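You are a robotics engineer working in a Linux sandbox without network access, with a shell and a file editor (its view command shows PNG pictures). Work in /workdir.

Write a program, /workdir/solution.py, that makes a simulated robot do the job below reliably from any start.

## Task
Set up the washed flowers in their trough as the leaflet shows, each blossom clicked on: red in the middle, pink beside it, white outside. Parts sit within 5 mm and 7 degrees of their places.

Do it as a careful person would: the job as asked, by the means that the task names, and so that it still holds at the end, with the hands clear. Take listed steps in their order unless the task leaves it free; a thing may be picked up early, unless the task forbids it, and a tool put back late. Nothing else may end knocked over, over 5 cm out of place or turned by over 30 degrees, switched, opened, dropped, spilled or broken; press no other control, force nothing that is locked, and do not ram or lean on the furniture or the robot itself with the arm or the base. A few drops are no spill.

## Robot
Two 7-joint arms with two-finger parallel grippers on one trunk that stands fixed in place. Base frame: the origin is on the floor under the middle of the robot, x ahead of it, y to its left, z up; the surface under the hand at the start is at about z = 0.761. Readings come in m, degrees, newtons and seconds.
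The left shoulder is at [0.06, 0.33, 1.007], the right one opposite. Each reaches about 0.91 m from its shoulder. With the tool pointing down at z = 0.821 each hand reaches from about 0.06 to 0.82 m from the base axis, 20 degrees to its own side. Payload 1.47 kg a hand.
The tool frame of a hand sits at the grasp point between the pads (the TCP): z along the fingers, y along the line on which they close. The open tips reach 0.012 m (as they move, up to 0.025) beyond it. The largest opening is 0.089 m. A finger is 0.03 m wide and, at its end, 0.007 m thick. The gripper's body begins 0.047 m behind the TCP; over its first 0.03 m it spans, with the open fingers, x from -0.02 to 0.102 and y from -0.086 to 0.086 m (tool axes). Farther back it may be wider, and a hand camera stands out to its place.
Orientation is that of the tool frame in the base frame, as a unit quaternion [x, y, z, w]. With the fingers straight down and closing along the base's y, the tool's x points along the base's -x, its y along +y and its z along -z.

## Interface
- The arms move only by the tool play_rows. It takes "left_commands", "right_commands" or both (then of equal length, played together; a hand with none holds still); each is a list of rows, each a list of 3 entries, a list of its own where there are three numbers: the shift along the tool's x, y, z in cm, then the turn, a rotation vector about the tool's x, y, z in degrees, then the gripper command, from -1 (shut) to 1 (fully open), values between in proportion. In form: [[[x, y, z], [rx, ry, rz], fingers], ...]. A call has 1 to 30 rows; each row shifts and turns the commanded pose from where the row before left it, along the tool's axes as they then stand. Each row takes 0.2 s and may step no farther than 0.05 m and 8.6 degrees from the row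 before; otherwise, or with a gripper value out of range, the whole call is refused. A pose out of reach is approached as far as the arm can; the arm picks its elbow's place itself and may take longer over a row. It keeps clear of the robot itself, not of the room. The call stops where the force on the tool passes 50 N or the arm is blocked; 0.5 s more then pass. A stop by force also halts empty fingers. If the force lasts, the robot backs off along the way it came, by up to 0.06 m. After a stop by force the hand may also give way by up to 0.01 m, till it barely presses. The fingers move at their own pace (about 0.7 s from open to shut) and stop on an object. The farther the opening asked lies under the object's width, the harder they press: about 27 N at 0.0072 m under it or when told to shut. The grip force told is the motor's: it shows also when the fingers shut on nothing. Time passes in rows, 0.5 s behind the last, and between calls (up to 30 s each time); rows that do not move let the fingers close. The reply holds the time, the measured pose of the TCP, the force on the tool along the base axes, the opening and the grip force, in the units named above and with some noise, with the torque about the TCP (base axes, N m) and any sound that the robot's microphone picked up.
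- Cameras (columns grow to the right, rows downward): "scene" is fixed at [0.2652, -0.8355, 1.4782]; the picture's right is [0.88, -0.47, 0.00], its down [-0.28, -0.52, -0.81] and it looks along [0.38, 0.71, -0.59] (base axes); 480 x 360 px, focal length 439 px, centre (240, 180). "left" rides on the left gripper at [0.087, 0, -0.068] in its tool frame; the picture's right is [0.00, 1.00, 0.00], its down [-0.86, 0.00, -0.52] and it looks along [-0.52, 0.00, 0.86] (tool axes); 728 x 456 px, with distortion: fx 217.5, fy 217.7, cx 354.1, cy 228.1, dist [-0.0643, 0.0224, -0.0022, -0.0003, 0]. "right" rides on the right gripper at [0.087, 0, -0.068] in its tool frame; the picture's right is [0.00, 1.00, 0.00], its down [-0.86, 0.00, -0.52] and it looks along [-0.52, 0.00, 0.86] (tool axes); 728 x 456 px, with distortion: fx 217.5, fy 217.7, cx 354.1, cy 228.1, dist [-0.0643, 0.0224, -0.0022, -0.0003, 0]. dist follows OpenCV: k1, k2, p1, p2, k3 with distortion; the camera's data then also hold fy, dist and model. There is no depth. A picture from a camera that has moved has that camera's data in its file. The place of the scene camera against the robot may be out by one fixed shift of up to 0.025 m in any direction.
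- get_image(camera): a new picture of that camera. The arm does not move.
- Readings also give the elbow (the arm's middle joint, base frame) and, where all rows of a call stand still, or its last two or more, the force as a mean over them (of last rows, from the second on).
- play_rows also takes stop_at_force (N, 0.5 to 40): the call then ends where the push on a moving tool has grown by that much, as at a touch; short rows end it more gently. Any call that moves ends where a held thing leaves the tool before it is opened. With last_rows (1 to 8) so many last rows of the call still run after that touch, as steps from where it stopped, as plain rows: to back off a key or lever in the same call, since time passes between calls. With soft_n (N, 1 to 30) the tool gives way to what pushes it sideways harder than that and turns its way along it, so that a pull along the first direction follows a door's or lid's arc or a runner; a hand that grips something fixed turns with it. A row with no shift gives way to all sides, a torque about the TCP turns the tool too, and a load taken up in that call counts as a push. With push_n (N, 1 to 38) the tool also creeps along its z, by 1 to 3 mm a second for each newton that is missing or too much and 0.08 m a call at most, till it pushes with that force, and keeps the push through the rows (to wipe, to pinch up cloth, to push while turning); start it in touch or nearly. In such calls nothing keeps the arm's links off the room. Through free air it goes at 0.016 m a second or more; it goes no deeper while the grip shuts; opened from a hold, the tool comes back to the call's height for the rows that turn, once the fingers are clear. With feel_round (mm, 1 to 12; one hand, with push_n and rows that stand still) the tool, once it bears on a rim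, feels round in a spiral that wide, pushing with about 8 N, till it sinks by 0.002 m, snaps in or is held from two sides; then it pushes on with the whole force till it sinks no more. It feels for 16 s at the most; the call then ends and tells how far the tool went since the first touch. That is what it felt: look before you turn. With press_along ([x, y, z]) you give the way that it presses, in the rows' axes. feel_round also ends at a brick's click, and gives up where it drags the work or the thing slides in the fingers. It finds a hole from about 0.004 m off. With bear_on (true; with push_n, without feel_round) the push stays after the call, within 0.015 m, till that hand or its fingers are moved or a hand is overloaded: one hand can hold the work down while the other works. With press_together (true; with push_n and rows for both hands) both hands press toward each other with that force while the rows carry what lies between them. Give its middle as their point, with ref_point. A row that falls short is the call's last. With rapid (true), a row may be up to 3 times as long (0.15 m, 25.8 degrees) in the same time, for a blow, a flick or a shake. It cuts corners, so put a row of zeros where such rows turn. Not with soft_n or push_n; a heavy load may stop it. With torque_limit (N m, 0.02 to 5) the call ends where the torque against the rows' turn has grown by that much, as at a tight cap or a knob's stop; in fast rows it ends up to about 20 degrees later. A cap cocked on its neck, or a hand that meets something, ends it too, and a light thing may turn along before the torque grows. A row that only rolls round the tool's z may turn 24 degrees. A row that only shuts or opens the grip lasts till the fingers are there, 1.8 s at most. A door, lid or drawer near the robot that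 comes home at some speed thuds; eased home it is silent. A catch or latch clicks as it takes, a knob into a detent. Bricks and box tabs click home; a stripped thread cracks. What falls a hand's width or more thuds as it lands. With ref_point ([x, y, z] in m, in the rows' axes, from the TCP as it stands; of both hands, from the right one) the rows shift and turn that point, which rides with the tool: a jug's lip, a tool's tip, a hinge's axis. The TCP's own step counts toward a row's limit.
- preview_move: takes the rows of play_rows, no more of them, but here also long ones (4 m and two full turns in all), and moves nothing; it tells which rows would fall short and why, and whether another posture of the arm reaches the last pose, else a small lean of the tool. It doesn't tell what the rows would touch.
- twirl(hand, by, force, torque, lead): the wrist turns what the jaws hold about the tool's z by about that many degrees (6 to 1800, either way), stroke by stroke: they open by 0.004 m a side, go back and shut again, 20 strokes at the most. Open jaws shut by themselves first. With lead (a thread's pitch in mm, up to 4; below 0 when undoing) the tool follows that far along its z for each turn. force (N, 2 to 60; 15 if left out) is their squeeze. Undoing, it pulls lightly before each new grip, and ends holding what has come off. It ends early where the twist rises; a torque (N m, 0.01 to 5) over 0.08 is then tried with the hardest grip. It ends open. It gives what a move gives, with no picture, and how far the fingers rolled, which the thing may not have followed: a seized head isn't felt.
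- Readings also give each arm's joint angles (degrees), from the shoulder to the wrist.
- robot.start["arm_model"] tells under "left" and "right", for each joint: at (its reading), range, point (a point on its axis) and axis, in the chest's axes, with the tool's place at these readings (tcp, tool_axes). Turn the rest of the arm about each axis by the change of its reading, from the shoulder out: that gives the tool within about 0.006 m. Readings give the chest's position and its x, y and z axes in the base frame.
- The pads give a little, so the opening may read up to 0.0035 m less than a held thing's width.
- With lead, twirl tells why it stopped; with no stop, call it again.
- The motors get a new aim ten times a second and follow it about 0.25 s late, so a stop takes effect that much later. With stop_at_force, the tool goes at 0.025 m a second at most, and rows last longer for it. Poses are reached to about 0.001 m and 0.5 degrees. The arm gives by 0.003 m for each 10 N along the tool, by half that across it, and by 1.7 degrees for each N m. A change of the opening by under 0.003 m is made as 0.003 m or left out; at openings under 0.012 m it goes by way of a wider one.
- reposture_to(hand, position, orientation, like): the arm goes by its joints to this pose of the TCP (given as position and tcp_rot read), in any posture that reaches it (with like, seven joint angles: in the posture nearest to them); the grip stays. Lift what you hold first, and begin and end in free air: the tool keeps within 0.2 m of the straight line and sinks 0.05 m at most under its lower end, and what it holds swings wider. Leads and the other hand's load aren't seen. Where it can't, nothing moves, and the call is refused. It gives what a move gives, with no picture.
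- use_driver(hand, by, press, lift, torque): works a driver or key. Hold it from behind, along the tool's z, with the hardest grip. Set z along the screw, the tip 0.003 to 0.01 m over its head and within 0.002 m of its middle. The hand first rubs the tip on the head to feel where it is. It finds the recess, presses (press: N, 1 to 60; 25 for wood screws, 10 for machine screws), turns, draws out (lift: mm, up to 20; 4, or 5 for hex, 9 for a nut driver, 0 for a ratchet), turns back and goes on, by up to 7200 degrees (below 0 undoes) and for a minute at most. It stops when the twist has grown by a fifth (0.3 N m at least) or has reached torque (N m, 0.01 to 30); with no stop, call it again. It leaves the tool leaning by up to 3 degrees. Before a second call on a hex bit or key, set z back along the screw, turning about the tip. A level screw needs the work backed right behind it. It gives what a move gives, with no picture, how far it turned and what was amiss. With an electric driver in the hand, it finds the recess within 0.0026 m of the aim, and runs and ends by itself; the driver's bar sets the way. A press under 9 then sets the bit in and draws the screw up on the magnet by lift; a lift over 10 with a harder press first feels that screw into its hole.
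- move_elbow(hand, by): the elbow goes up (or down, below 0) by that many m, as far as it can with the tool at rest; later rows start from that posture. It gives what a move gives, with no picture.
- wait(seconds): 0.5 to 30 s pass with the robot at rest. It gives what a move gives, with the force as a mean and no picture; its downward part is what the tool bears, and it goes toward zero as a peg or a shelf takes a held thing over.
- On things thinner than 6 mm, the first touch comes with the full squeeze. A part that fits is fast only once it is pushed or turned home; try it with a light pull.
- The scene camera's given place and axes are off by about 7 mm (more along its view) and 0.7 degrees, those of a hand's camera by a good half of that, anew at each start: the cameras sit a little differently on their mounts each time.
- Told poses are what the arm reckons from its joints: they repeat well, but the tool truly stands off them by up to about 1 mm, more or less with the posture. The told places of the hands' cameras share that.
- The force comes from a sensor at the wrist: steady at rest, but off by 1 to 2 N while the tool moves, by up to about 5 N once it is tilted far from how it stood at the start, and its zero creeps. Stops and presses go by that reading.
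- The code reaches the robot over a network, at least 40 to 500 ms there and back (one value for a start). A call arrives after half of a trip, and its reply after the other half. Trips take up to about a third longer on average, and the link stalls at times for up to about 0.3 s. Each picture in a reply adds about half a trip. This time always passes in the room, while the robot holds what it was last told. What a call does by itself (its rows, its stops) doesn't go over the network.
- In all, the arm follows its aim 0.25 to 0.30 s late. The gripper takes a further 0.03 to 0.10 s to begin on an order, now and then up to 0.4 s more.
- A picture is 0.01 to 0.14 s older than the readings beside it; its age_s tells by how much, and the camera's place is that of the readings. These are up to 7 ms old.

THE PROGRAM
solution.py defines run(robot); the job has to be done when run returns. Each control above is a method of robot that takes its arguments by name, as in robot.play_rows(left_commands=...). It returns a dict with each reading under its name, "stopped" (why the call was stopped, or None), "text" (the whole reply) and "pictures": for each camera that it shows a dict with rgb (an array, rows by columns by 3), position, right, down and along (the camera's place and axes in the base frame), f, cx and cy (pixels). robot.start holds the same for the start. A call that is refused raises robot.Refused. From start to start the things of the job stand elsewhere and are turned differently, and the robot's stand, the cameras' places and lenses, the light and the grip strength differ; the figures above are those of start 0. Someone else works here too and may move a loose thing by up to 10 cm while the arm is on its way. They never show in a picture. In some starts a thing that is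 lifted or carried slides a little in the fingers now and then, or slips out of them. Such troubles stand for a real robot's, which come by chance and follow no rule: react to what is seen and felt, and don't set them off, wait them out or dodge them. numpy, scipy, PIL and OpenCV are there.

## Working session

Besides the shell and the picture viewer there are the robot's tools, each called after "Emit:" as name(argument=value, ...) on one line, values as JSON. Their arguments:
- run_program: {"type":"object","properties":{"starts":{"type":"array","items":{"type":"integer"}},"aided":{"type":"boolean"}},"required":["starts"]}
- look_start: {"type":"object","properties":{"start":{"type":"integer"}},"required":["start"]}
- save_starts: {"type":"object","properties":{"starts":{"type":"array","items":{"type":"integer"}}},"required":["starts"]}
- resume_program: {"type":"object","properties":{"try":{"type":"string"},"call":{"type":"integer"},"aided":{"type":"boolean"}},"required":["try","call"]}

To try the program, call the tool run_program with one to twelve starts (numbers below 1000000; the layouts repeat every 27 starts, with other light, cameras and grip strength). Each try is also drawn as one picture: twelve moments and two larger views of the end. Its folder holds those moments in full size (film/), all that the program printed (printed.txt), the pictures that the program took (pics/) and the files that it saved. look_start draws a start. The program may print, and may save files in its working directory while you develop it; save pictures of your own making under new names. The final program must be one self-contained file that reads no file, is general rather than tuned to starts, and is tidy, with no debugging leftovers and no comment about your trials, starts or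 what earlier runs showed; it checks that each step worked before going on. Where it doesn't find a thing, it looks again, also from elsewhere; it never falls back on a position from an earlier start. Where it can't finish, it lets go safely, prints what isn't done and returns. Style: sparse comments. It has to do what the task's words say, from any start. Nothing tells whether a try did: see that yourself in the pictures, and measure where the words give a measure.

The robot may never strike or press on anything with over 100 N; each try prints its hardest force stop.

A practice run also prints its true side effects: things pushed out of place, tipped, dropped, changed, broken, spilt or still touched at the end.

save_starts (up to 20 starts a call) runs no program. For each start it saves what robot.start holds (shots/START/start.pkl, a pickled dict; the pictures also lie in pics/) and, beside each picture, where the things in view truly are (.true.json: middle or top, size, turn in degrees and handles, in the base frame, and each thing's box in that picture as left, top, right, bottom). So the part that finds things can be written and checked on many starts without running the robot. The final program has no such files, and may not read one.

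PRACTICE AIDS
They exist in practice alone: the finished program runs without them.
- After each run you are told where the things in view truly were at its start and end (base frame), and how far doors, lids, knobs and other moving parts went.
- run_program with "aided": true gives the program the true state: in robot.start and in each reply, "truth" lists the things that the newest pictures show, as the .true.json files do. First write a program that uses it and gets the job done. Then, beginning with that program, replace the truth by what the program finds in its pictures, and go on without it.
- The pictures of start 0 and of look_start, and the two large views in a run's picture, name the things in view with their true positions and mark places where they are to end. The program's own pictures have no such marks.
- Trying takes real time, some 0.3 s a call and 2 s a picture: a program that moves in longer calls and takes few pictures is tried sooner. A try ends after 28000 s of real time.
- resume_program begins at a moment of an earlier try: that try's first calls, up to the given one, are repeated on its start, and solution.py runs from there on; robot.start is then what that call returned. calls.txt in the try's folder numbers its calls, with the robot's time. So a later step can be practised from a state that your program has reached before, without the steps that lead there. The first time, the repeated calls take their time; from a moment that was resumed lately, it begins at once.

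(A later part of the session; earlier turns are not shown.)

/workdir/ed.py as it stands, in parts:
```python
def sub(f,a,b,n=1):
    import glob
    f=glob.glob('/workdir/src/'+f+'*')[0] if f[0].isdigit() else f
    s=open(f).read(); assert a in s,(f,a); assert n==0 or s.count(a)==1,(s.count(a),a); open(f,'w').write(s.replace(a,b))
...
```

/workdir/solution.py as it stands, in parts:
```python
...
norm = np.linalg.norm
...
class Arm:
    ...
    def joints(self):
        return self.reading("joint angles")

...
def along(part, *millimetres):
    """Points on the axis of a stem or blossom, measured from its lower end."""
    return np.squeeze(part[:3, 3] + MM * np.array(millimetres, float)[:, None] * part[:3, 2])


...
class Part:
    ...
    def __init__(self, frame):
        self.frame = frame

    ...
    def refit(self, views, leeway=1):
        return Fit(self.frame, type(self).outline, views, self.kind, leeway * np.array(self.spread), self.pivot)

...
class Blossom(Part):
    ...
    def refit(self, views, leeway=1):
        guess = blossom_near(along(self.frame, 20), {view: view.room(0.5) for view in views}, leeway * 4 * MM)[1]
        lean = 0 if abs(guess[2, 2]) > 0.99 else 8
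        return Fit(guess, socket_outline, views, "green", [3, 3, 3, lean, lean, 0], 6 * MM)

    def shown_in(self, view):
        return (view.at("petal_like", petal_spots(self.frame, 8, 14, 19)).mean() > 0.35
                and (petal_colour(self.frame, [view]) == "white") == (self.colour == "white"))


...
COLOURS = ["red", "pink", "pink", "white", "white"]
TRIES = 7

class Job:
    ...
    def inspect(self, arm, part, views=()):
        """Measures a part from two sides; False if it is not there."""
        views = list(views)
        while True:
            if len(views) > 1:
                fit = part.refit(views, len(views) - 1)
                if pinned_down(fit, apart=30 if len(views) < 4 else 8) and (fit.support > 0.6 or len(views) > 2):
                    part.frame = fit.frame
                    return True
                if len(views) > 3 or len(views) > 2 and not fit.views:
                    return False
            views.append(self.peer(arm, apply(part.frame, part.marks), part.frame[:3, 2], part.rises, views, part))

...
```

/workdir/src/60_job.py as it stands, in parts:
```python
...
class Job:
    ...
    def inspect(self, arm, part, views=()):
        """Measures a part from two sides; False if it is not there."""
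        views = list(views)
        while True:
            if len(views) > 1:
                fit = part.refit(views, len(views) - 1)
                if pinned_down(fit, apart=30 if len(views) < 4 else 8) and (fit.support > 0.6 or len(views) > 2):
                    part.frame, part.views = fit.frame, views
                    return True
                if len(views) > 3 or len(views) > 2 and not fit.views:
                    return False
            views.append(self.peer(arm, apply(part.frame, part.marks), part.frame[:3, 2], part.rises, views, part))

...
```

```bash
cd /workdir && cat src/50_grips.py; sed -n 262,284p src/60_job.py
```

```text
# ---------------------------------------------------------------- grips

def grip_frame(tilt, height, beyond, size, roll=0):
    """A tool frame in a part's frame. The tool leans by `tilt` from the part's axis, crosses it
    `height` millimetres up, and the finger tips end `beyond` millimetres past it."""
    rotation = turn(Y, -tilt) @ DOWN @ turn(Z, roll)
    return pose(rotation, height * MM * Z + (beyond * MM - tip_reach(size)) * rotation[:, 2])


class Part:
    """A piece of the set.

    `styles` are the ways to hold it for fitting and `rough_styles` those for moving it aside; each is
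    a cost and its variants (cost, grip frame). `dodges` are offsets of the hand in a tight spot that the
    closing fingers make good. `rests` are ways to put it on the board, `marks` the points that a camera
    should see, and `rises` the angles over its cross plane to see them from."""

    dodges = [(0, np.eye(4))]

    def __init__(self, frame):
        self.frame, self.views = frame, []

    @property
    def balls(self):
        return moved_balls(self.frame, self.shape)

    def refit(self, views, leeway=1):
        return Fit(self.frame, type(self).outline, views, self.kind, leeway * np.array(self.spread), self.pivot)

    def shown_in(self, view):
        return bool(self.refit([view], 0.4).views)

    def lies_under(self, stem):
        offsets = along(stem.frame, *range(0, 161, 4))[:, None] - self.balls[:, :3]
        return ((norm(offsets[..., :2], axis=-1) < self.balls[:, 3]) & (offsets[..., 2] > 4 * MM)).any()


class Holder(Part):
    name, shape, spins, lead = "holder", HOLDER_BALLS, (0, 180), 0.062
    outline, kind, spread, pivot = holder_outline, "dark", [3, 3, 2, 1.5, 1.5, 2], 0.025
    size, widths, opening = 0.015, (0.011, 0.019), 0.023
    marks, rises = np.vstack([MOUTHS, MOUTHS * [1, 1.2, 0.1]]), (45, 60)
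    styles = [(abs(spin - 90) / 90 + abs(tilt) / 20, [(0, pose(turn(Z, spin)) @ grip_frame(tilt, 65, 10, 0.015))])
              for spin in range(0, 180, 30) for tilt in (0, 12, -12, 22)]
    rough_styles = styles + [(2, [(-beyond / 6, grip_frame(tilt, 67, beyond, 0.015, roll)) for beyond in (6, 3, 0)])
                             for tilt in (40, 55, 68) for roll in (0, 180)]
    rests = [flat_pose(0, 0, 0, yaw) for yaw in (0, 25, -25)]


class SeatedHolder(Holder):
    spread, marks = [2, 2, 2, 0.5, 0.5, 1], MOUTHS


class Stem(Part):
    name, shape, spins, lead = "stem", STEM_BALLS, range(0, 360, 10), 0.04
    outline, kind, spread, pivot = stem_outline, "green", [3, 3, 8, 2, 2, 0], STEM_LENGTH / 2
    size, widths, opening = 0.008, (0.004, 0.0115), 0.018
    marks, rises = np.outer([0, 15, 30, 45, 60, 150, 160], MM * Z), (-15, 25)
    styles = [(abs(tilt - 62) / 20, [(abs(height - 55) / 15 + (7 - beyond) / 3, grip_frame(tilt, height, beyond, 0.008))
                                     for height in (55, 60, 46, 37) for beyond in (7, 5, 3.5)])
              for tilt in (62, 74, 50)]
    rough_styles = [(abs(tilt - 90) / 30,
                     [(abs(height - 55) / 60 + (6 - beyond) / 3, grip_frame(tilt, height, beyond, 0.008, roll))
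                      for height in (55, 40, 25, 10, 0, 156, 163) for beyond in (6, 3) if height < 100 or tilt <= 90])
                    for tilt in (90, 68, 112, 50, 130) for roll in (0, 180)]
    dodges = [(abs(aside) / 6 + abs(skew) / 15, flat_pose(0, aside * MM, 0, skew))
              for aside in (0, 3, -3) for skew in (0, 12, -12)]
    rests = [flat_pose(0, 0, 0.016, yaw) @ raised(pose(turn(Y, 87)), -STEM_LENGTH / 2)
             for yaw in (90, -90, 60, -60, 120, -120)]


class PlantedStem(Stem):
    outline, spread = planted_outline, [2, 2, 4, 1.5, 1.5, 0]
    marks = np.outer([45, 55, 65, 150, 160], MM * Z)


class CrownedStem(PlantedStem):
    outline = flower_outline


class Blossom(Part):
    shape, spins, lead = BLOSSOM_BALLS, range(0, 360, 15), 0.03
    size, widths, opening = 0.040, (0.022, 0.052), 0.060
    marks, rises = np.outer([8, 12, 30], MM * Z), (-35, 28)
    styles = [(tilt / 25, [(0, grip_frame(tilt, 27, 10, 0.040, roll))]) for tilt in (0, 15, 28, 40, 52) for roll in (0, 180)]
    rough_styles = styles + [(3, [((27 - height) / 10, grip_frame(tilt, height, beyond, 0.040, roll))
                                  for height, beyond in ((27, 6), (21, 6), (17, 5))])
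                             for tilt in (80, 105, 120, 135) for roll in (0, 180)]
    rests = [np.eye(4)] + [flat_pose(0, 0, height, yaw) @ pose(turn(Y, tilt))
                           for height, tilt in ((0.015, 68), (0.022, 84)) for yaw in (0, 90, 180, 270)]

    def __init__(self, frame, colour):
        super().__init__(frame)
        self.colour, self.name = colour, f"{colour} blossom"

    def refit(self, views, leeway=1):
        guess = blossom_near(along(self.frame, 20), {view: view.room(0.5) for view in views}, leeway * 4 * MM)[1]
        lean = (0, 0) if abs(guess[2, 2]) > 0.99 else (8, 1)
        return Fit(guess, socket_outline, views, "green", [3, 3, 3, *lean, 0], 6 * MM)

    def shown_in(self, view):
        return (view.at("petal_like", petal_spots(self.frame, 8, 14, 19)).mean() > 0.35
                and (petal_colour(self.frame, [view]) == "white") == (self.colour == "white")
                and norm(along(self.refit([*self.views, view], 2).frame, 27) - along(self.frame, 27)) < 0.012)


class Reach:
    """A tool frame, the frame from which it is approached, and the posture there."""

    def __init__(self, cost=np.inf, tool=None, hover=None, joints=None, grip=None):
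        self.cost, self.tool, self.hover, self.joints, self.grip = cost, tool, hover, joints, grip


def best_reach(arm, part, frame, variants, world, lead=None, slack=0):
    """The best of the grips on the part at this frame, at any turn about its axis.

    The hand comes along its own z, or with `lead` along the part's axis. The fingers may graze
    other things by `slack` millimetres."""
    options = [(cost + extra, grip, dodge) for cost, grip in variants for extra, dodge in part.dodges[:None if slack > 1 else 1]]
    prices, grips, dodges = map(np.array, zip(*options))
    tools = np.array([frame @ pose(turn(Z, spin)) @ grips @ dodges for spin in part.spins])
    tools = tools[tools[:, 0, 2, 2] < -0.05]
    if not len(tools):
        return Reach()
    fingers, body = finger_balls(part.opening), grown(BODY_BALLS, 4 * MM)
    fingers, body = (np.vstack([balls, balls - [0, 0, 0.025, 0]]) for balls in (fingers, body))
    nearby = world.around(tools[..., :3, 3].mean((0, 1)), 0.2)
    gaps = nearby.gap(moved_balls(tools, np.vstack([finger_balls(part.size), fingers]))) / MM
    free = gaps > 0.8 - slack
    room = world.gap(moved_balls(tools[free], body)) / MM
    costs = np.where(free, prices + np.maximum(0, 3 - gaps) / 2 + np.minimum(0, gaps) ** 2, np.inf)
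    costs[free] += np.where(room > 0, np.maximum(0, 15 - room) / 16, np.inf)
    rows = np.flatnonzero(np.isfinite(costs.min(1)))
    if not len(rows):
        return Reach()
    chosen = costs[rows].argmin(1)
    tools, costs = tools[rows, chosen], costs[rows, chosen]
    hovers = np.array([shifted(tool, -0.05 * tool[:3, 2] if lead is None else lead * frame[:3, 2]) for tool in tools])
    joints, strain = arm.reachable(hovers, world, 2 * MM, part.size if lead else part.opening)
    costs = costs + strain + arm.kinematics.solve(tools, joints, 10)[1] / 2
    best = costs.argmin()
    return Reach(costs[best], tools[best], hovers[best], joints[best], grips[chosen[best]])


class Plan:
    """How an arm takes a part and where it brings it: to its seat, or else aside."""

    def __init__(self, cost=np.inf, part=None, arm=None, pick=None, put=None, slack=0):
        self.cost, self.part, self.arm, self.pick, self.put, self.slack = cost, part, arm, pick, put, slack
        self.aside = False


def cheapest(options):
    return min(options, key=lambda option: option.cost, default=Plan())



    def free_places(self, part):
        """For each way that the part can rest, the roomiest place in front of the trough."""
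        things = self.world(part)
        things.boxes = things.boxes[2:]
        spots = np.array(list(product((-0.135, -0.11, -0.085), np.arange(-0.3, 0.31, 0.03))))
        places = []
        for rank, rest in enumerate(part.rests):
            frames = np.array([self.bench @ flat_pose(x, y, 0, 0) @ rest for x, y in spots])
            room = things.gap(moved_balls(frames, part.shape))
            costs = 0.3 * rank + 3 * np.abs(frames[:, 1, 3]) - 100 * np.minimum(room, 0.04) + self.whim(len(spots))
            if room[costs.argmin()] > 5 * MM:
                places.append((costs.min(), frames[costs.argmin()]))
        return [frame for _, frame in sorted(places, key=lambda place: place[0])]

    def plan_aside(self, part, arms, slack):
        plan = self.plan_to(self.free_places(part), part, part.rough_styles, arms, slack)
        plan.aside = True
        return plan

    def choose(self, parts, goal):
        """A plan for one of the parts, or for moving aside a part that is awkward or in the way."""
        covers = {part: [other for other in self.loose if isinstance(other, Stem) and other is not part
```

```bash
cd /workdir && cat src/20_arm.py; cat ed.py
```

```text
# ---------------------------------------------------------------- arms

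FULL_OPENING, SLIM_OPENING = 0.0888, 0.013
LENS = np.array([0.087, 0.0, -0.068])
SIGHT = unit([-0.26, 0, 0.97])
LINK_RADII = [0.115, 0.095] + [0.072] * 7
NO_BALLS = np.zeros((0, 4))
ROOMY = 0.06  # with less room than this the hand is steered row by row
ELBOW_DRIFTS = np.outer((-14, 14), (1, 0, -1, 0, 0, 0, 0))


def tip_reach(opening):
    """How far the finger tips stand beyond the TCP; the fingers swing on 55 mm links."""
    return np.sqrt(0.055 ** 2 - (opening / 2 - 0.009) ** 2) - 0.030


def finger_balls(opening):
    half, tip, balls = opening / 2 / MM, tip_reach(opening) / MM, []
    for side in (-1, 1):
        balls += [(x, side * (half + 3.5), tip - back, 3.5) for x in np.linspace(-13, 13, 6) for back in (3, 8)]
        balls += [(x, side * (half + 6.5), tip - back, 6.5) for x in (-10, 0, 10) for back in (15, 25, 36)]
        balls += [(0, side * (half + out), tip - back, 11) for out, back in ((11, 52), (23, 66), (34, 76))]
    return np.array(balls) * MM


BODY_BALLS = MM * np.array(
    [(x, y, -55, 9) for x in (-14, 14) for y in (-42, -21, 0, 21, 42)]
    + [(0, y, -75, 27) for y in (-25, 0, 25)] + [(0, y, -110, 34) for y in (-16, 16)]
    + [(0, 0, z, 46) for z in (-150, -200, -250)] + [(-40, 0, z, 22) for z in (-88, -106)]
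    + [(94, y, -79, 19) for y in (-8, 8)] + [(50, 0, -108, 10), (68, 0, -96, 10)], float)


def hand_balls(opening):
    return np.vstack([finger_balls(opening), BODY_BALLS])


def leg(a, b):
    return np.linspace(a, b, int(np.abs(b - a).max() / 3) + 3)


class Kinematics:
    def __init__(self, start, side):
        model = start["arm_model"][side]
        chest = pose(np.array(start["chest axes"]).T, start["chest position"])
        self.zero, self.range = np.array(model["at"]), np.array(model["range"])
        self.points = apply(chest, model["point"])
        self.axes = unit(np.array(model["axis"]) @ chest[:3, :3].T)
        self.tool = chest @ pose(np.array(model["tool_axes"]).T, model["tcp"])

    def forward(self, joints):
        """Tool frames, joint points and joint axes for rows of joint angles."""
        change = np.radians(np.atleast_2d(joints) - self.zero)
        frames = np.tile(np.eye(4), (len(change), 1, 1))
        points, axes = [], []
        for by, point, axis in zip(change.T, self.points, self.axes):
            points.append(frames[:, :3, :3] @ point + frames[:, :3, 3])
            axes.append(frames[:, :3, :3] @ axis)
            cross, by = np.cross(np.eye(3), axis), by[:, None, None]
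            link = np.tile(np.eye(4), (len(change), 1, 1))
            link[:, :3, :3] += np.sin(by) * cross + (1 - np.cos(by)) * (cross @ cross)
            link[:, :3, 3] = point - link[:, :3, :3] @ point
            frames = frames @ link
        return frames @ self.tool, np.stack(points, 1), np.stack(axes, 1)

    def solve(self, targets, seeds, rounds=30):
        """Joint angles for the targets, and each posture's strain (infinite where it fails)."""
        targets, joints = np.array(targets), np.array(seeds, float)
        for _ in range(rounds):
            frames, points, axes = self.forward(joints)
            twist = Rotation.from_matrix(targets[:, :3, :3] @ frames[:, :3, :3].transpose(0, 2, 1)).as_rotvec()
            error = np.hstack([4 * (targets[:, :3, 3] - frames[:, :3, 3]), twist])
            effect = np.concatenate([4 * np.cross(axes, frames[:, None, :3, 3] - points), axes], 2)
            square = effect.transpose(0, 2, 1) @ effect
            step = np.degrees(effect @ np.linalg.solve(square + 2e-3 * np.eye(6), error[..., None]))[..., 0]
            joints += step / np.maximum(1, np.abs(step).max(1, keepdims=True) / 25)
        middle = self.range.mean(1)
        joints = (joints - middle + 180) % 360 - 180 + middle
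        room = np.minimum(joints - self.range[:, 0], self.range[:, 1] - joints).min(1)
        agility = np.sqrt(np.maximum(np.linalg.eigvalsh(square)[:, 0], 0))
        elbow = points[:, 3, 2] - points[:, 0, 2]
        strain = (np.maximum(0, 25 - room) / 15 + np.maximum(0, 0.25 - agility) * 10
                  + np.maximum(0, 0.2 - elbow) * 6)
        return joints, np.where((norm(error, axis=1) < 2e-3) & (room > 5) & (agility > 0.06), strain, np.inf)

    def postures(self, targets):
        """Solves each target from several elbow and wrist postures; one row for each target."""
        targets = np.array(targets)
        way = targets[:, :3, 3] - 0.25 * targets[:, :3, 2] - self.points[0]
        heading = np.degrees(np.arctan2(way[:, 1], way[:, 0])) * np.sign(self.axes[0, 2])
        arms = [(0, 10, 0), (-50, 35, 50), (50, 30, -50), (60, -30, -60)]
        wrists = [(0, 60, 0), (0, 60, 170), (90, 50, 90), (-90, 50, -90)]
        seeds = np.tile(np.array([(*a, 105, *w) for a in arms for w in wrists], float), (len(targets), 1, 1))
        seeds[..., 0] += heading[:, None]
        joints, strain = self.solve(np.repeat(targets, seeds.shape[1], 0), seeds.reshape(-1, 7))
        strain = strain + np.abs(joints[:, 2]) / 150 + np.where(joints[:, 5] < 8, np.inf, 0)
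        return joints.reshape(seeds.shape), strain.reshape(seeds.shape[:2])

    def balls(self, joints, carried):
        """The arm and what its tool frame carries, for rows of joint angles."""
        frames, points, _ = self.forward(joints)
        links = np.concatenate([np.linspace(points[:, 1], points[:, 3], 4, axis=1),
                                np.linspace(points[:, 3], points[:, 5], 6, axis=1)[:, 1:]], 1)
        return np.concatenate([moved_balls(frames, carried), np.insert(links, 3, LINK_RADII, axis=2)], 1)


class Arm:
    def __init__(self, robot, side, readings):
        self.robot, self.side, self.readings = robot, side, readings
        self.kinematics = Kinematics(robot.start, side)
        self.aim = self.frame
        self.opening = self.width
        self.lens_fix = np.eye(4)
        self.mounts = []
        self.tint = np.ones(3, np.float32)
        self.held = self.grasp = self.other = None
        self.claim = NO_BALLS
        self.heard = ""

    def reading(self, name):
        return np.array(self.readings[f"{self.side}_{name}"], float)

    @property
    def frame(self):
        return pose(Rotation.from_quat(self.reading("tcp_rot")).as_matrix(), self.reading("position"))

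    @property
    def mount(self):
        """The camera's told place in the tool frame."""
        middle = np.median(self.mounts, 0)
        return pose(Rotation.from_matrix(middle[:3, :3]).as_matrix(), middle[:3, 3])

    @property
    def joints(self):
        return self.reading("joint angles")

    @property
    def width(self):
        return float(self.reading("width"))

    def balls(self, joints=None, opening=None):
        carried = hand_balls(opening or self.width)
        if self.held:
            carried = np.vstack([carried, moved_balls(self.grasp, self.held.shape)])
        return self.kinematics.balls(self.joints if joints is None else joints, carried)

    def space(self):
        """What the other arm has to keep out of."""
        return grown(np.vstack([self.balls()[0], self.claim]), 0.01)

    def hold(self, part, frame):
        self.held, self.grasp = part, inverse(self.aim) @ frame

    @property
    def load(self):
        return self.aim @ self.grasp

    def height_over(self, seat):
        """How far the held part truly stands over the seat."""
        return step_between(seat, self.frame @ self.grasp)[0][2]

    def check_hold(self):
        if self.held and (self.width < self.held.widths[0] or "left the tool" in str(self.readings.get("stopped"))):
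            name, self.held = self.held.name, None
            raise Setback(f"the {name} slipped out of the fingers")

    def call(self, control, **arguments):
        try:
            return control(**arguments)
        except self.robot.Refused as refusal:
            self.aim = self.frame
            raise Setback(f"the robot refused a call ({refusal})")

    def look(self):
        view = View(self.call(self.robot.get_image, camera=self.side)["pictures"][self.side], self)
        self.mounts.append(view.mount)
        return view

    def play(self, rows, **options):
        reply = self.call(self.robot.play_rows, **{f"{self.side}_commands": rows}, **options)
        self.note(reply, reply["stopped"] or "push_n" in options)

    def note(self, reply, off_course):
        self.readings.update(reply)
        self.heard += str(reply.get("heard", ""))
        if off_course:
            self.aim = self.frame
        self.check_hold()

    def row(self, shift=(0, 0, 0), twist=(0, 0, 0)):
        fingers = float(np.clip(2 * self.opening / FULL_OPENING - 1, -1, 1))
        return [[100 * float(v) for v in shift], [float(v) for v in twist], fingers]

    def grip(self, opening):
        if opening != self.opening:
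            self.opening = opening
            self.play([self.row()] * 2)

    def release(self, opening):
        """Takes off any push, opens the fingers and draws back."""
        if norm(step_between(self.frame, self.aim)[0]) > 2 * MM:
            self.line(self.frame, 4 * MM)
        self.grip(opening)
        self.line(raised(self.aim, -0.05), 0.01)
        self.claim = NO_BALLS

    def trace(self, frames, **options):
        """Moves the tool through the frames, one a row; False if it is stopped on the way."""
        for batch in batches(frames, 30):
            rows = [self.row(*step_between(a, b)) for a, b in zip([self.aim, *batch], batch)]
            self.aim = batch[-1]
            self.play(rows, **options)
            if self.readings["stopped"]:
                return False
        shift, twist = step_between(self.frame, self.aim)
        short = max(norm(shift) / MM, norm(twist))
        if short > 4 and norm(self.reading("contact_force")) < 5:
            self.aim = self.frame
            if short > 12:
                raise Setback(f"the {self.side} arm fell short")
        return True

    def line(self, target, pace=0.02, **options):
        """Moves straight to the target, by `pace` metres a row."""
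        shift, twist = step_between(self.aim, target)
        count = int(max(norm(shift) / pace, norm(twist) / 5)) + 1
        return self.trace(nudged(self.aim, np.linspace(0, [*shift / MM, *twist], count + 1)[1:]), **options)

    def carry(self, frame, pace, **options):
        """Moves the held part straight to the frame."""
        return self.line(frame @ inverse(self.grasp), pace, **options)

    def feel(self, direction, millimetres, force):
        """Presses along the direction, feeling round for a hole."""
        self.play([self.row()] * 5, push_n=force, feel_round=millimetres, press_along=(direction @ self.aim[:3, :3]).tolist())

    def reachable(self, targets, world, margin=0.012, opening=None):
        """The best clear posture for each target, and its cost."""
        joints, cost = self.kinematics.postures(targets)
        cost = cost + (np.abs(joints - self.joints) @ [1, 1, 1, 1, 1, 1, 0.4]) / 350
        for batch in batches(np.argwhere(np.isfinite(cost)), 200):
            batch = tuple(batch.T)
            cost[batch] += np.where(world.gap(self.balls(joints[batch], opening)) > margin, 0, np.inf)
        best = cost.argmin(1)
        return joints[np.arange(len(best)), best], cost.min(1)

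    def gaps(self, joints, world):
        """How far each ball stays from the world and from the other arm, for rows of joint angles."""
        return world.plus(*grown(self.other.balls(), 0.01)).gaps(self.balls(joints))

    def hand_room(self, joints, world):
        return self.gaps(joints, world)[:, :-len(LINK_RADII)].min(1)

    def route(self, goal, world):
        """Joint-space waypoints from here to the goal, or None: the shortest clear way over scattered stops."""
        @cache
        def clear(a, b):
            path = leg(stops[a], stops[b])
            return all((self.gaps(part, world) > wanted).all() for part in (path[len(path) // 8::4], path))

        stops, random = np.array([self.joints, goal]), np.random.default_rng(0)
        wanted = np.minimum(0.018, self.gaps(stops, world).min(0) - 0.002)
        if clear(0, 1):
            return stops
        seeds = np.tile(np.linspace(*stops, 3), (50, 1))
        targets = self.kinematics.forward(seeds)[0]
        targets[:, :3, 3] += np.linspace(0.04, 0.24, 150)[:, None] * random.uniform((-1.2, -0.8, -0.3), (0.3, 0.8, 1.4), (150, 3))
        detours = np.clip(self.kinematics.solve(targets, seeds, 12)[0], *(self.kinematics.range + [6, -6]).T)
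        stops = np.vstack([stops, detours[(self.gaps(detours, world) > wanted).all(1)]])
        places = self.kinematics.forward(stops)[0][:, :3, 3]
        lengths = cdist(places, places) + cdist(stops, stops) * MM + 0.1
        if self.held:  # a load is best carried low and well over the table
            drops = [min(1, world.ranges(place - 0.06 * X, -Z[None])[0]) for place in places]
            lengths += np.add.outer(drops, drops) / 2
        for _ in range(400):
            onward, way = dijkstra(lengths, indices=1, return_predecessors=True)[1], [0]
            if onward[0] < 0:
                break
            while way[-1] != 1:
                way.append(onward[way[-1]])
            barred = next((pair for pair in zip(way, way[1:]) if not clear(*pair)), None)
            if not barred:
                return stops[way]
            lengths[barred] = lengths[barred[::-1]] = np.inf
            lengths[barred, :] += 0.05
        return None

    def creep(self, path, world, fix):
        """Steers the tool along a joint-space path, the slower the less room it has."""
        frames = self.kinematics.forward(path)[0]
        sweep = norm(np.diff(self.balls(path)[:, :-len(LINK_RADII), :3], axis=0), axis=2).max(1)
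        twist = np.array([norm(step_between(a, b)[1]) for a, b in zip(frames, frames[1:])])
        pace = np.clip(self.hand_room(path[1:], world) / 2, 5 * MM, 0.035)
        rows = np.r_[0, np.cumsum(np.maximum(sweep / pace, twist / 7))]
        marks = np.linspace(0, rows[-1], int(rows[-1]) + 2)
        frames = self.kinematics.forward(np.transpose([np.interp(marks, rows, joint) for joint in path.T]))[0] @ fix
        shift, twist = step_between(frames[0], self.aim)
        return self.trace(nudged(frames, np.linspace([*shift / MM, *twist], 0, len(frames)))[1:])

    def swing(self, path, world, fix):
        """Covers a roomy path by the joints, in pieces that are nearly straight and stay roomy at any elbow place."""
        frames = self.kinematics.forward(np.linspace(self.joints, path[-1], 9))[0] @ fix
        bulge = frames[:, :3, 3] - np.linspace(frames[0, :3, 3], frames[-1, :3, 3], 9)
        ends = [path[-1], *self.kinematics.solve([frames[-1]] * 2, path[-1] + ELBOW_DRIFTS, 8)[0]]
        if (norm(bulge, axis=1).max() < 0.1 and bulge[:, 2].min() > -0.03
                and all(self.hand_room(leg(self.joints, end), world).min() > 0.8 * ROOMY for end in ends)):
            with suppress(self.robot.Refused):
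                return self.reposture(path[-1], frames[-1])
        if len(path) < 12:
            return self.creep(path, world, fix)
        return self.swing(path[:len(path) // 2 + 1], world, fix) and self.swing(path[len(path) // 2:], world, fix)

    def reposture(self, joints, target):
        reply = self.robot.reposture_to(hand=self.side, position=target[:3, 3].tolist(), like=joints.tolist(),
                                        orientation=Rotation.from_matrix(target[:3, :3]).as_quat().tolist())
        self.aim = target
        self.note(reply, reply["stopped"])
        return not reply["stopped"]

    def travel(self, target, joints, world):
        """Goes to the target in the given posture; False if there is no clear way."""
        stops = self.route(joints, world)
        if stops is None:
            return False
        path = np.vstack([leg(a, b) for a, b in zip(stops, stops[1:])])
        fix = inverse(self.kinematics.forward(joints)[0][0]) @ target
        room = self.hand_room(path, world)
        roomy, first = ndimage.binary_opening(np.minimum(room[:-1], room[1:]) > ROOMY, np.ones(8)), 0
        for swinging, steps in groupby(roomy):
            last = first + len(list(steps))
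            if not (self.swing if swinging else self.creep)(path[first:last + 1], world, fix):
                raise Setback(f"the {self.side} arm was stopped on its way")
            first = last
        return True


def viewpoint(target, distance, heading, lean):
    """A tool frame that shows the target above the fingers; `lean` tips the tool forward."""
    rotation = turn(Z, heading) @ DOWN @ turn(Y, -lean)
    return pose(rotation, target - rotation @ (LENS + distance * SIGHT))


def sub(f,a,b,n=1):
    import glob
    f=glob.glob('/workdir/src/'+f+'*')[0] if f[0].isdigit() else f
    s=open(f).read(); assert a in s,(f,a); assert n==0 or s.count(a)==1,(s.count(a),a); open(f,'w').write(s.replace(a,b))
def between(f,a,b,new):
    import glob
    f=glob.glob('/workdir/src/'+f+'*')[0] if f[0].isdigit() else f
    s=open(f).read(); i=s.index(a); j=s.index(b,i+1) if b else len(s); open(f,'w').write(s[:i]+new+s[j:])
```

```bash
cd /workdir && cat > e.py <<'EOF'
from ed import *
sub('50','self.frame, self.views = frame, []','self.frame = frame')
sub('60','part.frame, part.views = fit.frame, views','part.frame = fit.frame')
sub('50','''== (self.colour == "white")
                and norm(along(self.refit([*self.views, view], 2).frame, 27) - along(self.frame, 27)) < 0.012)''','''== (self.colour == "white"))''')
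sub('60','TRIES = 7','TRIES = 10')
sub('20','''                  + np.maximum(0, 0.2 - elbow) * 6)''','''                  + np.maximum(0, 0.2 - elbow) * 6 + np.maximum(0, 55 - joints[:, 3]) / 20)''')
EOF
python e.py && cat src/*.py > solution.py && python lint.py | grep -v "undefined top"; grep -n "\.views" solution.py; cat dev_log.py | head -80; cat t25.py
```

```text
unused []
long [] 1914
[]
744:        self.views = [t.view for t, fits in zip(tracings, seen) if fits.mean() > 0.4 and fits.sum() >= 6]
751:              for view in fits[0].views if all(view in fit.views for fit in fits)]
1215:        return bool(self.refit([view], 0.4).views)
1476:                if len(views) > 3 or len(views) > 2 and not fit.views:
1730:            sound = [view for view in fits[0].views if view in fits[1].views]


import pickle as _pickle, time as _time, traceback as _tb, resource as _res, sys as _sys
_TRUTH, _NOTES, _FITS, _JOB, _CALLS = [], [], [], [], [0]
_say = print
def print(*a, **k):
    line = " ".join(str(x) for x in a)
    with open("notes.txt", "a") as f: f.write(line + "\n")
    if not line.startswith((" ","Done")): _NOTES.append(line.replace("Setback: ", ""))
def _dump(name, x):
    with open(name, "ab") as f: _pickle.dump(x, f)
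def _part(p): return p and (type(p).__name__, p.frame, getattr(p, "colour", None))
def _state():
    job = _JOB[-1]
    return dict(call=_CALLS[0], bench=job.bench, holder=job.holder and job.holder.frame, loose=[_part(p) for p in job.loose],
                planted={k: p.frame for k, p in job.planted.items()}, crowned={k: _part(p) for k, p in job.crowned.items()},
                held={a.side: (a.held.name, a.load) for a in job.arms if a.held},
                arms={a.side: dict(lens_fix=a.lens_fix, tint=a.tint, mounts=a.mounts[:9], held=_part(a.held), grasp=a.grasp, opening=a.opening, aim=a.aim) for a in job.arms},
                readings={k: v for k, v in job.left.readings.items() if k not in ("pictures", "truth", "text", "arm_model")})
def _logged_look(self, *a, **k):
    reply = self.robot.get_image(camera=self.side)
    pic = reply["pictures"][self.side]
    f = _sys._getframe(1); tag = []
    while f: tag.append(f.f_code.co_name); f = f.f_back
    extra = _state()
    _dump("log2.pkl", dict(side=self.side, pic={k: v for k, v in pic.items() if k != "rgb"}, sum=int(pic["rgb"].sum()), fix=self.lens_fix.copy(), tint=self.tint.copy(), tag=[t for t in tag if t not in ("look", "new")][:4], truth=reply.get("truth"), extra=extra, readings=extra["readings"]))
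    _TRUTH.append(reply.get("truth"))
    print(f"  [{len(_TRUTH)-1}{self.side[0]} {self.readings['clock']:.0f}]")
    view = View(pic, self); self.mounts.append(view.mount); view.index = len(_TRUTH) - 1
    return view
Arm.look = _logged_look
class _Robot:
    def __init__(s, robot): s._r = robot; s.start = robot.start; s.Refused = robot.Refused
    def __getattr__(s, name):
        def call(**k):
            e = dict(name=name, args=k, state=_state())
            try:
                r = getattr(s._r, name)(**k); _CALLS[0] += 1
                e["reply"] = {k: v for k, v in r.items() if k not in ("pictures", "truth")}
                return r
            except s.Refused as x:
                e["refused"] = str(x); print("  refused", _CALLS[0], name, k.get("hand"), _f(k.get("like", 0)))
                raise
            finally: _dump("calls.pkl", e)
        return call
def _f(x): return "[" + " ".join("%.1f" % v for v in np.ravel(x)) + "]"
def _err(A, B): return _f(np.r_[step_between(A, B)] * [1e3, 1e3, 1e3, 1, 1, 1])
def _wrap(cls, name, after):
    old = getattr(cls, name)
    def new(self, *a, **k):
        r = old(self, *a, **k); after(self, r, *a, **k); return r
    setattr(cls, name, new)
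def _fit(self, r, guess, outline, views, kind, spread, pivot=0, hiders=None):
    name = getattr(outline, "__name__", "foot_")[:-8] or "foot"; views = list(views)
    _FITS.append(dict(name=name, guess=guess, frame=self.frame, views=[v.index for v in views], good=[v.index for v in self.views], spread=spread, pivot=pivot))
    if len(views) < 7: print(f"  fit{len(_FITS)-1} {name} {_err(raised(guess, pivot), raised(self.frame, pivot))} {self.support:.2f} {','.join(str(v.index) + ('' if v in self.views else 'x') for v in views)}")
_wrap(Fit, "__init__", _fit)
_wrap(Job, "__init__", lambda s, r, *a: _JOB.append(s))
_note = Arm.note
def _noted(self, reply, off):
    if reply["stopped"] or reply.get("heard"): print("  stop", self.side[0], reply["clock"], str(reply["stopped"]).split("; the comm")[0].replace("the force on the tool changed by as much as was asked", "touch").replace("it sank and bears again, or is held from two sides", "sank").split("hand): ")[-1][:150], reply.get("heard", ""), reply[self.side + "_width"])
    _note(self, reply, off)
Arm.note = _noted
_wrap(Job, "lower", lambda s, r, *a, **k: print("  lower", round(r * 1e3, 1), *a[3:]))
_wrap(Job, "take", lambda s, r, arm, part, pick: print("  took", arm.side, part.name, arm.width, "tilt", round(angle(pick.grip[:3, 2], -Z)), "tip", _f(apply(pick.grip, (0, 0, tip_reach(part.size))) * 1e3), "call", _CALLS[0]))
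_wrap(Job, "choose", lambda s, r, *a: print("  choose", r.part.name, _f(apply(inverse(s.bench), along(r.part.frame, 0, 160 if r.part.name == "stem" else 27)) * 1e3), r.arm.side, "ASIDE" * r.aside, _f([r.cost, r.pick.cost, r.put.cost]), "call", _CALLS[0]))
def _stock(s, r, views):
    T = {(t["name"], tuple(t["centre"])): t for v in views for t in _TRUTH[v.index] or []}.values()
    def off(p):
        c = along(p.frame, {"stem": 80, "holder": 38}.get(p.name, 19)); d = [norm(c - t["centre"]) for t in T if t["name"].endswith(p.name)]
        return round(min(d) * 1e3) if d else (apply(inverse(s.bench), c)[:2] * 1e3).round().astype(int).tolist()
    print("  stock", " ".join(f"{p.name[0]}{off(p)}" for p in s.loose))
_wrap(Job, "take_stock", _stock)
_run = run
def run(robot):
    t = _time.time(); c = _time.process_time()
    try:
        _run(_Robot(robot))
    except Exception:
        print("CRASH " + _tb.format_exc()[-600:])
from off import *
import os
from multiprocessing import Pool
def one(d):
    L=stream(f'runs/{d}/log2.pkl');T=[i for i,e in enumerate(L) if e['tag'][0]=='overlook'];G=[]
    for i in T:
        if not G or (L[i]['side']=='left' and L[G[-1][-1]]['side']=='right'): G.append([])
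        G[-1].append(i)
    out=[]
    for g in G[:int(os.environ.get('N',9))]:
        V=views(d,only=set(g)|{g[-1]+1});W=[V[i] for i in g];J=job_at(d,W[-1]);B=J.bench;t=time.time()
        if J.holder: J.holder=SeatedHolder(J.holder.frame)
        try: J.take_stock(W)
        except Setback as s: out.append(f'{d[9:]} {g[0]} {s}');continue
        TT=truths(W)
        def off(p):
            c=along(p.frame,{"stem":80,"holder":38}.get(p.name,19));e=[norm(c-t["centre"]) for t in TT if t["name"].endswith(p.name)]
            return str(round(min(e)*1e3) if e else '?')+(f'/{angle(p.frame[:3,2],Z):.0f}' if 'blos' in p.name and p.frame[2,2]<.99 else '')
        out.append(f"{d[9:]} {g[0]} "+(f"b{norm(J.bench[:3,3]-B[:3,3])*1e3:.1f} P{len(J.planted)} " if g[0]>5 else '')+' '.join(p.name[0]+off(p) for p in J.loose))
    return out
if __name__=='__main__':
    for o in Pool(2).map(one,[d for d in sorted(os.listdir('runs')) if d.startswith(tuple(sys.argv[1:]))],1): print(' | '.join(o))
```

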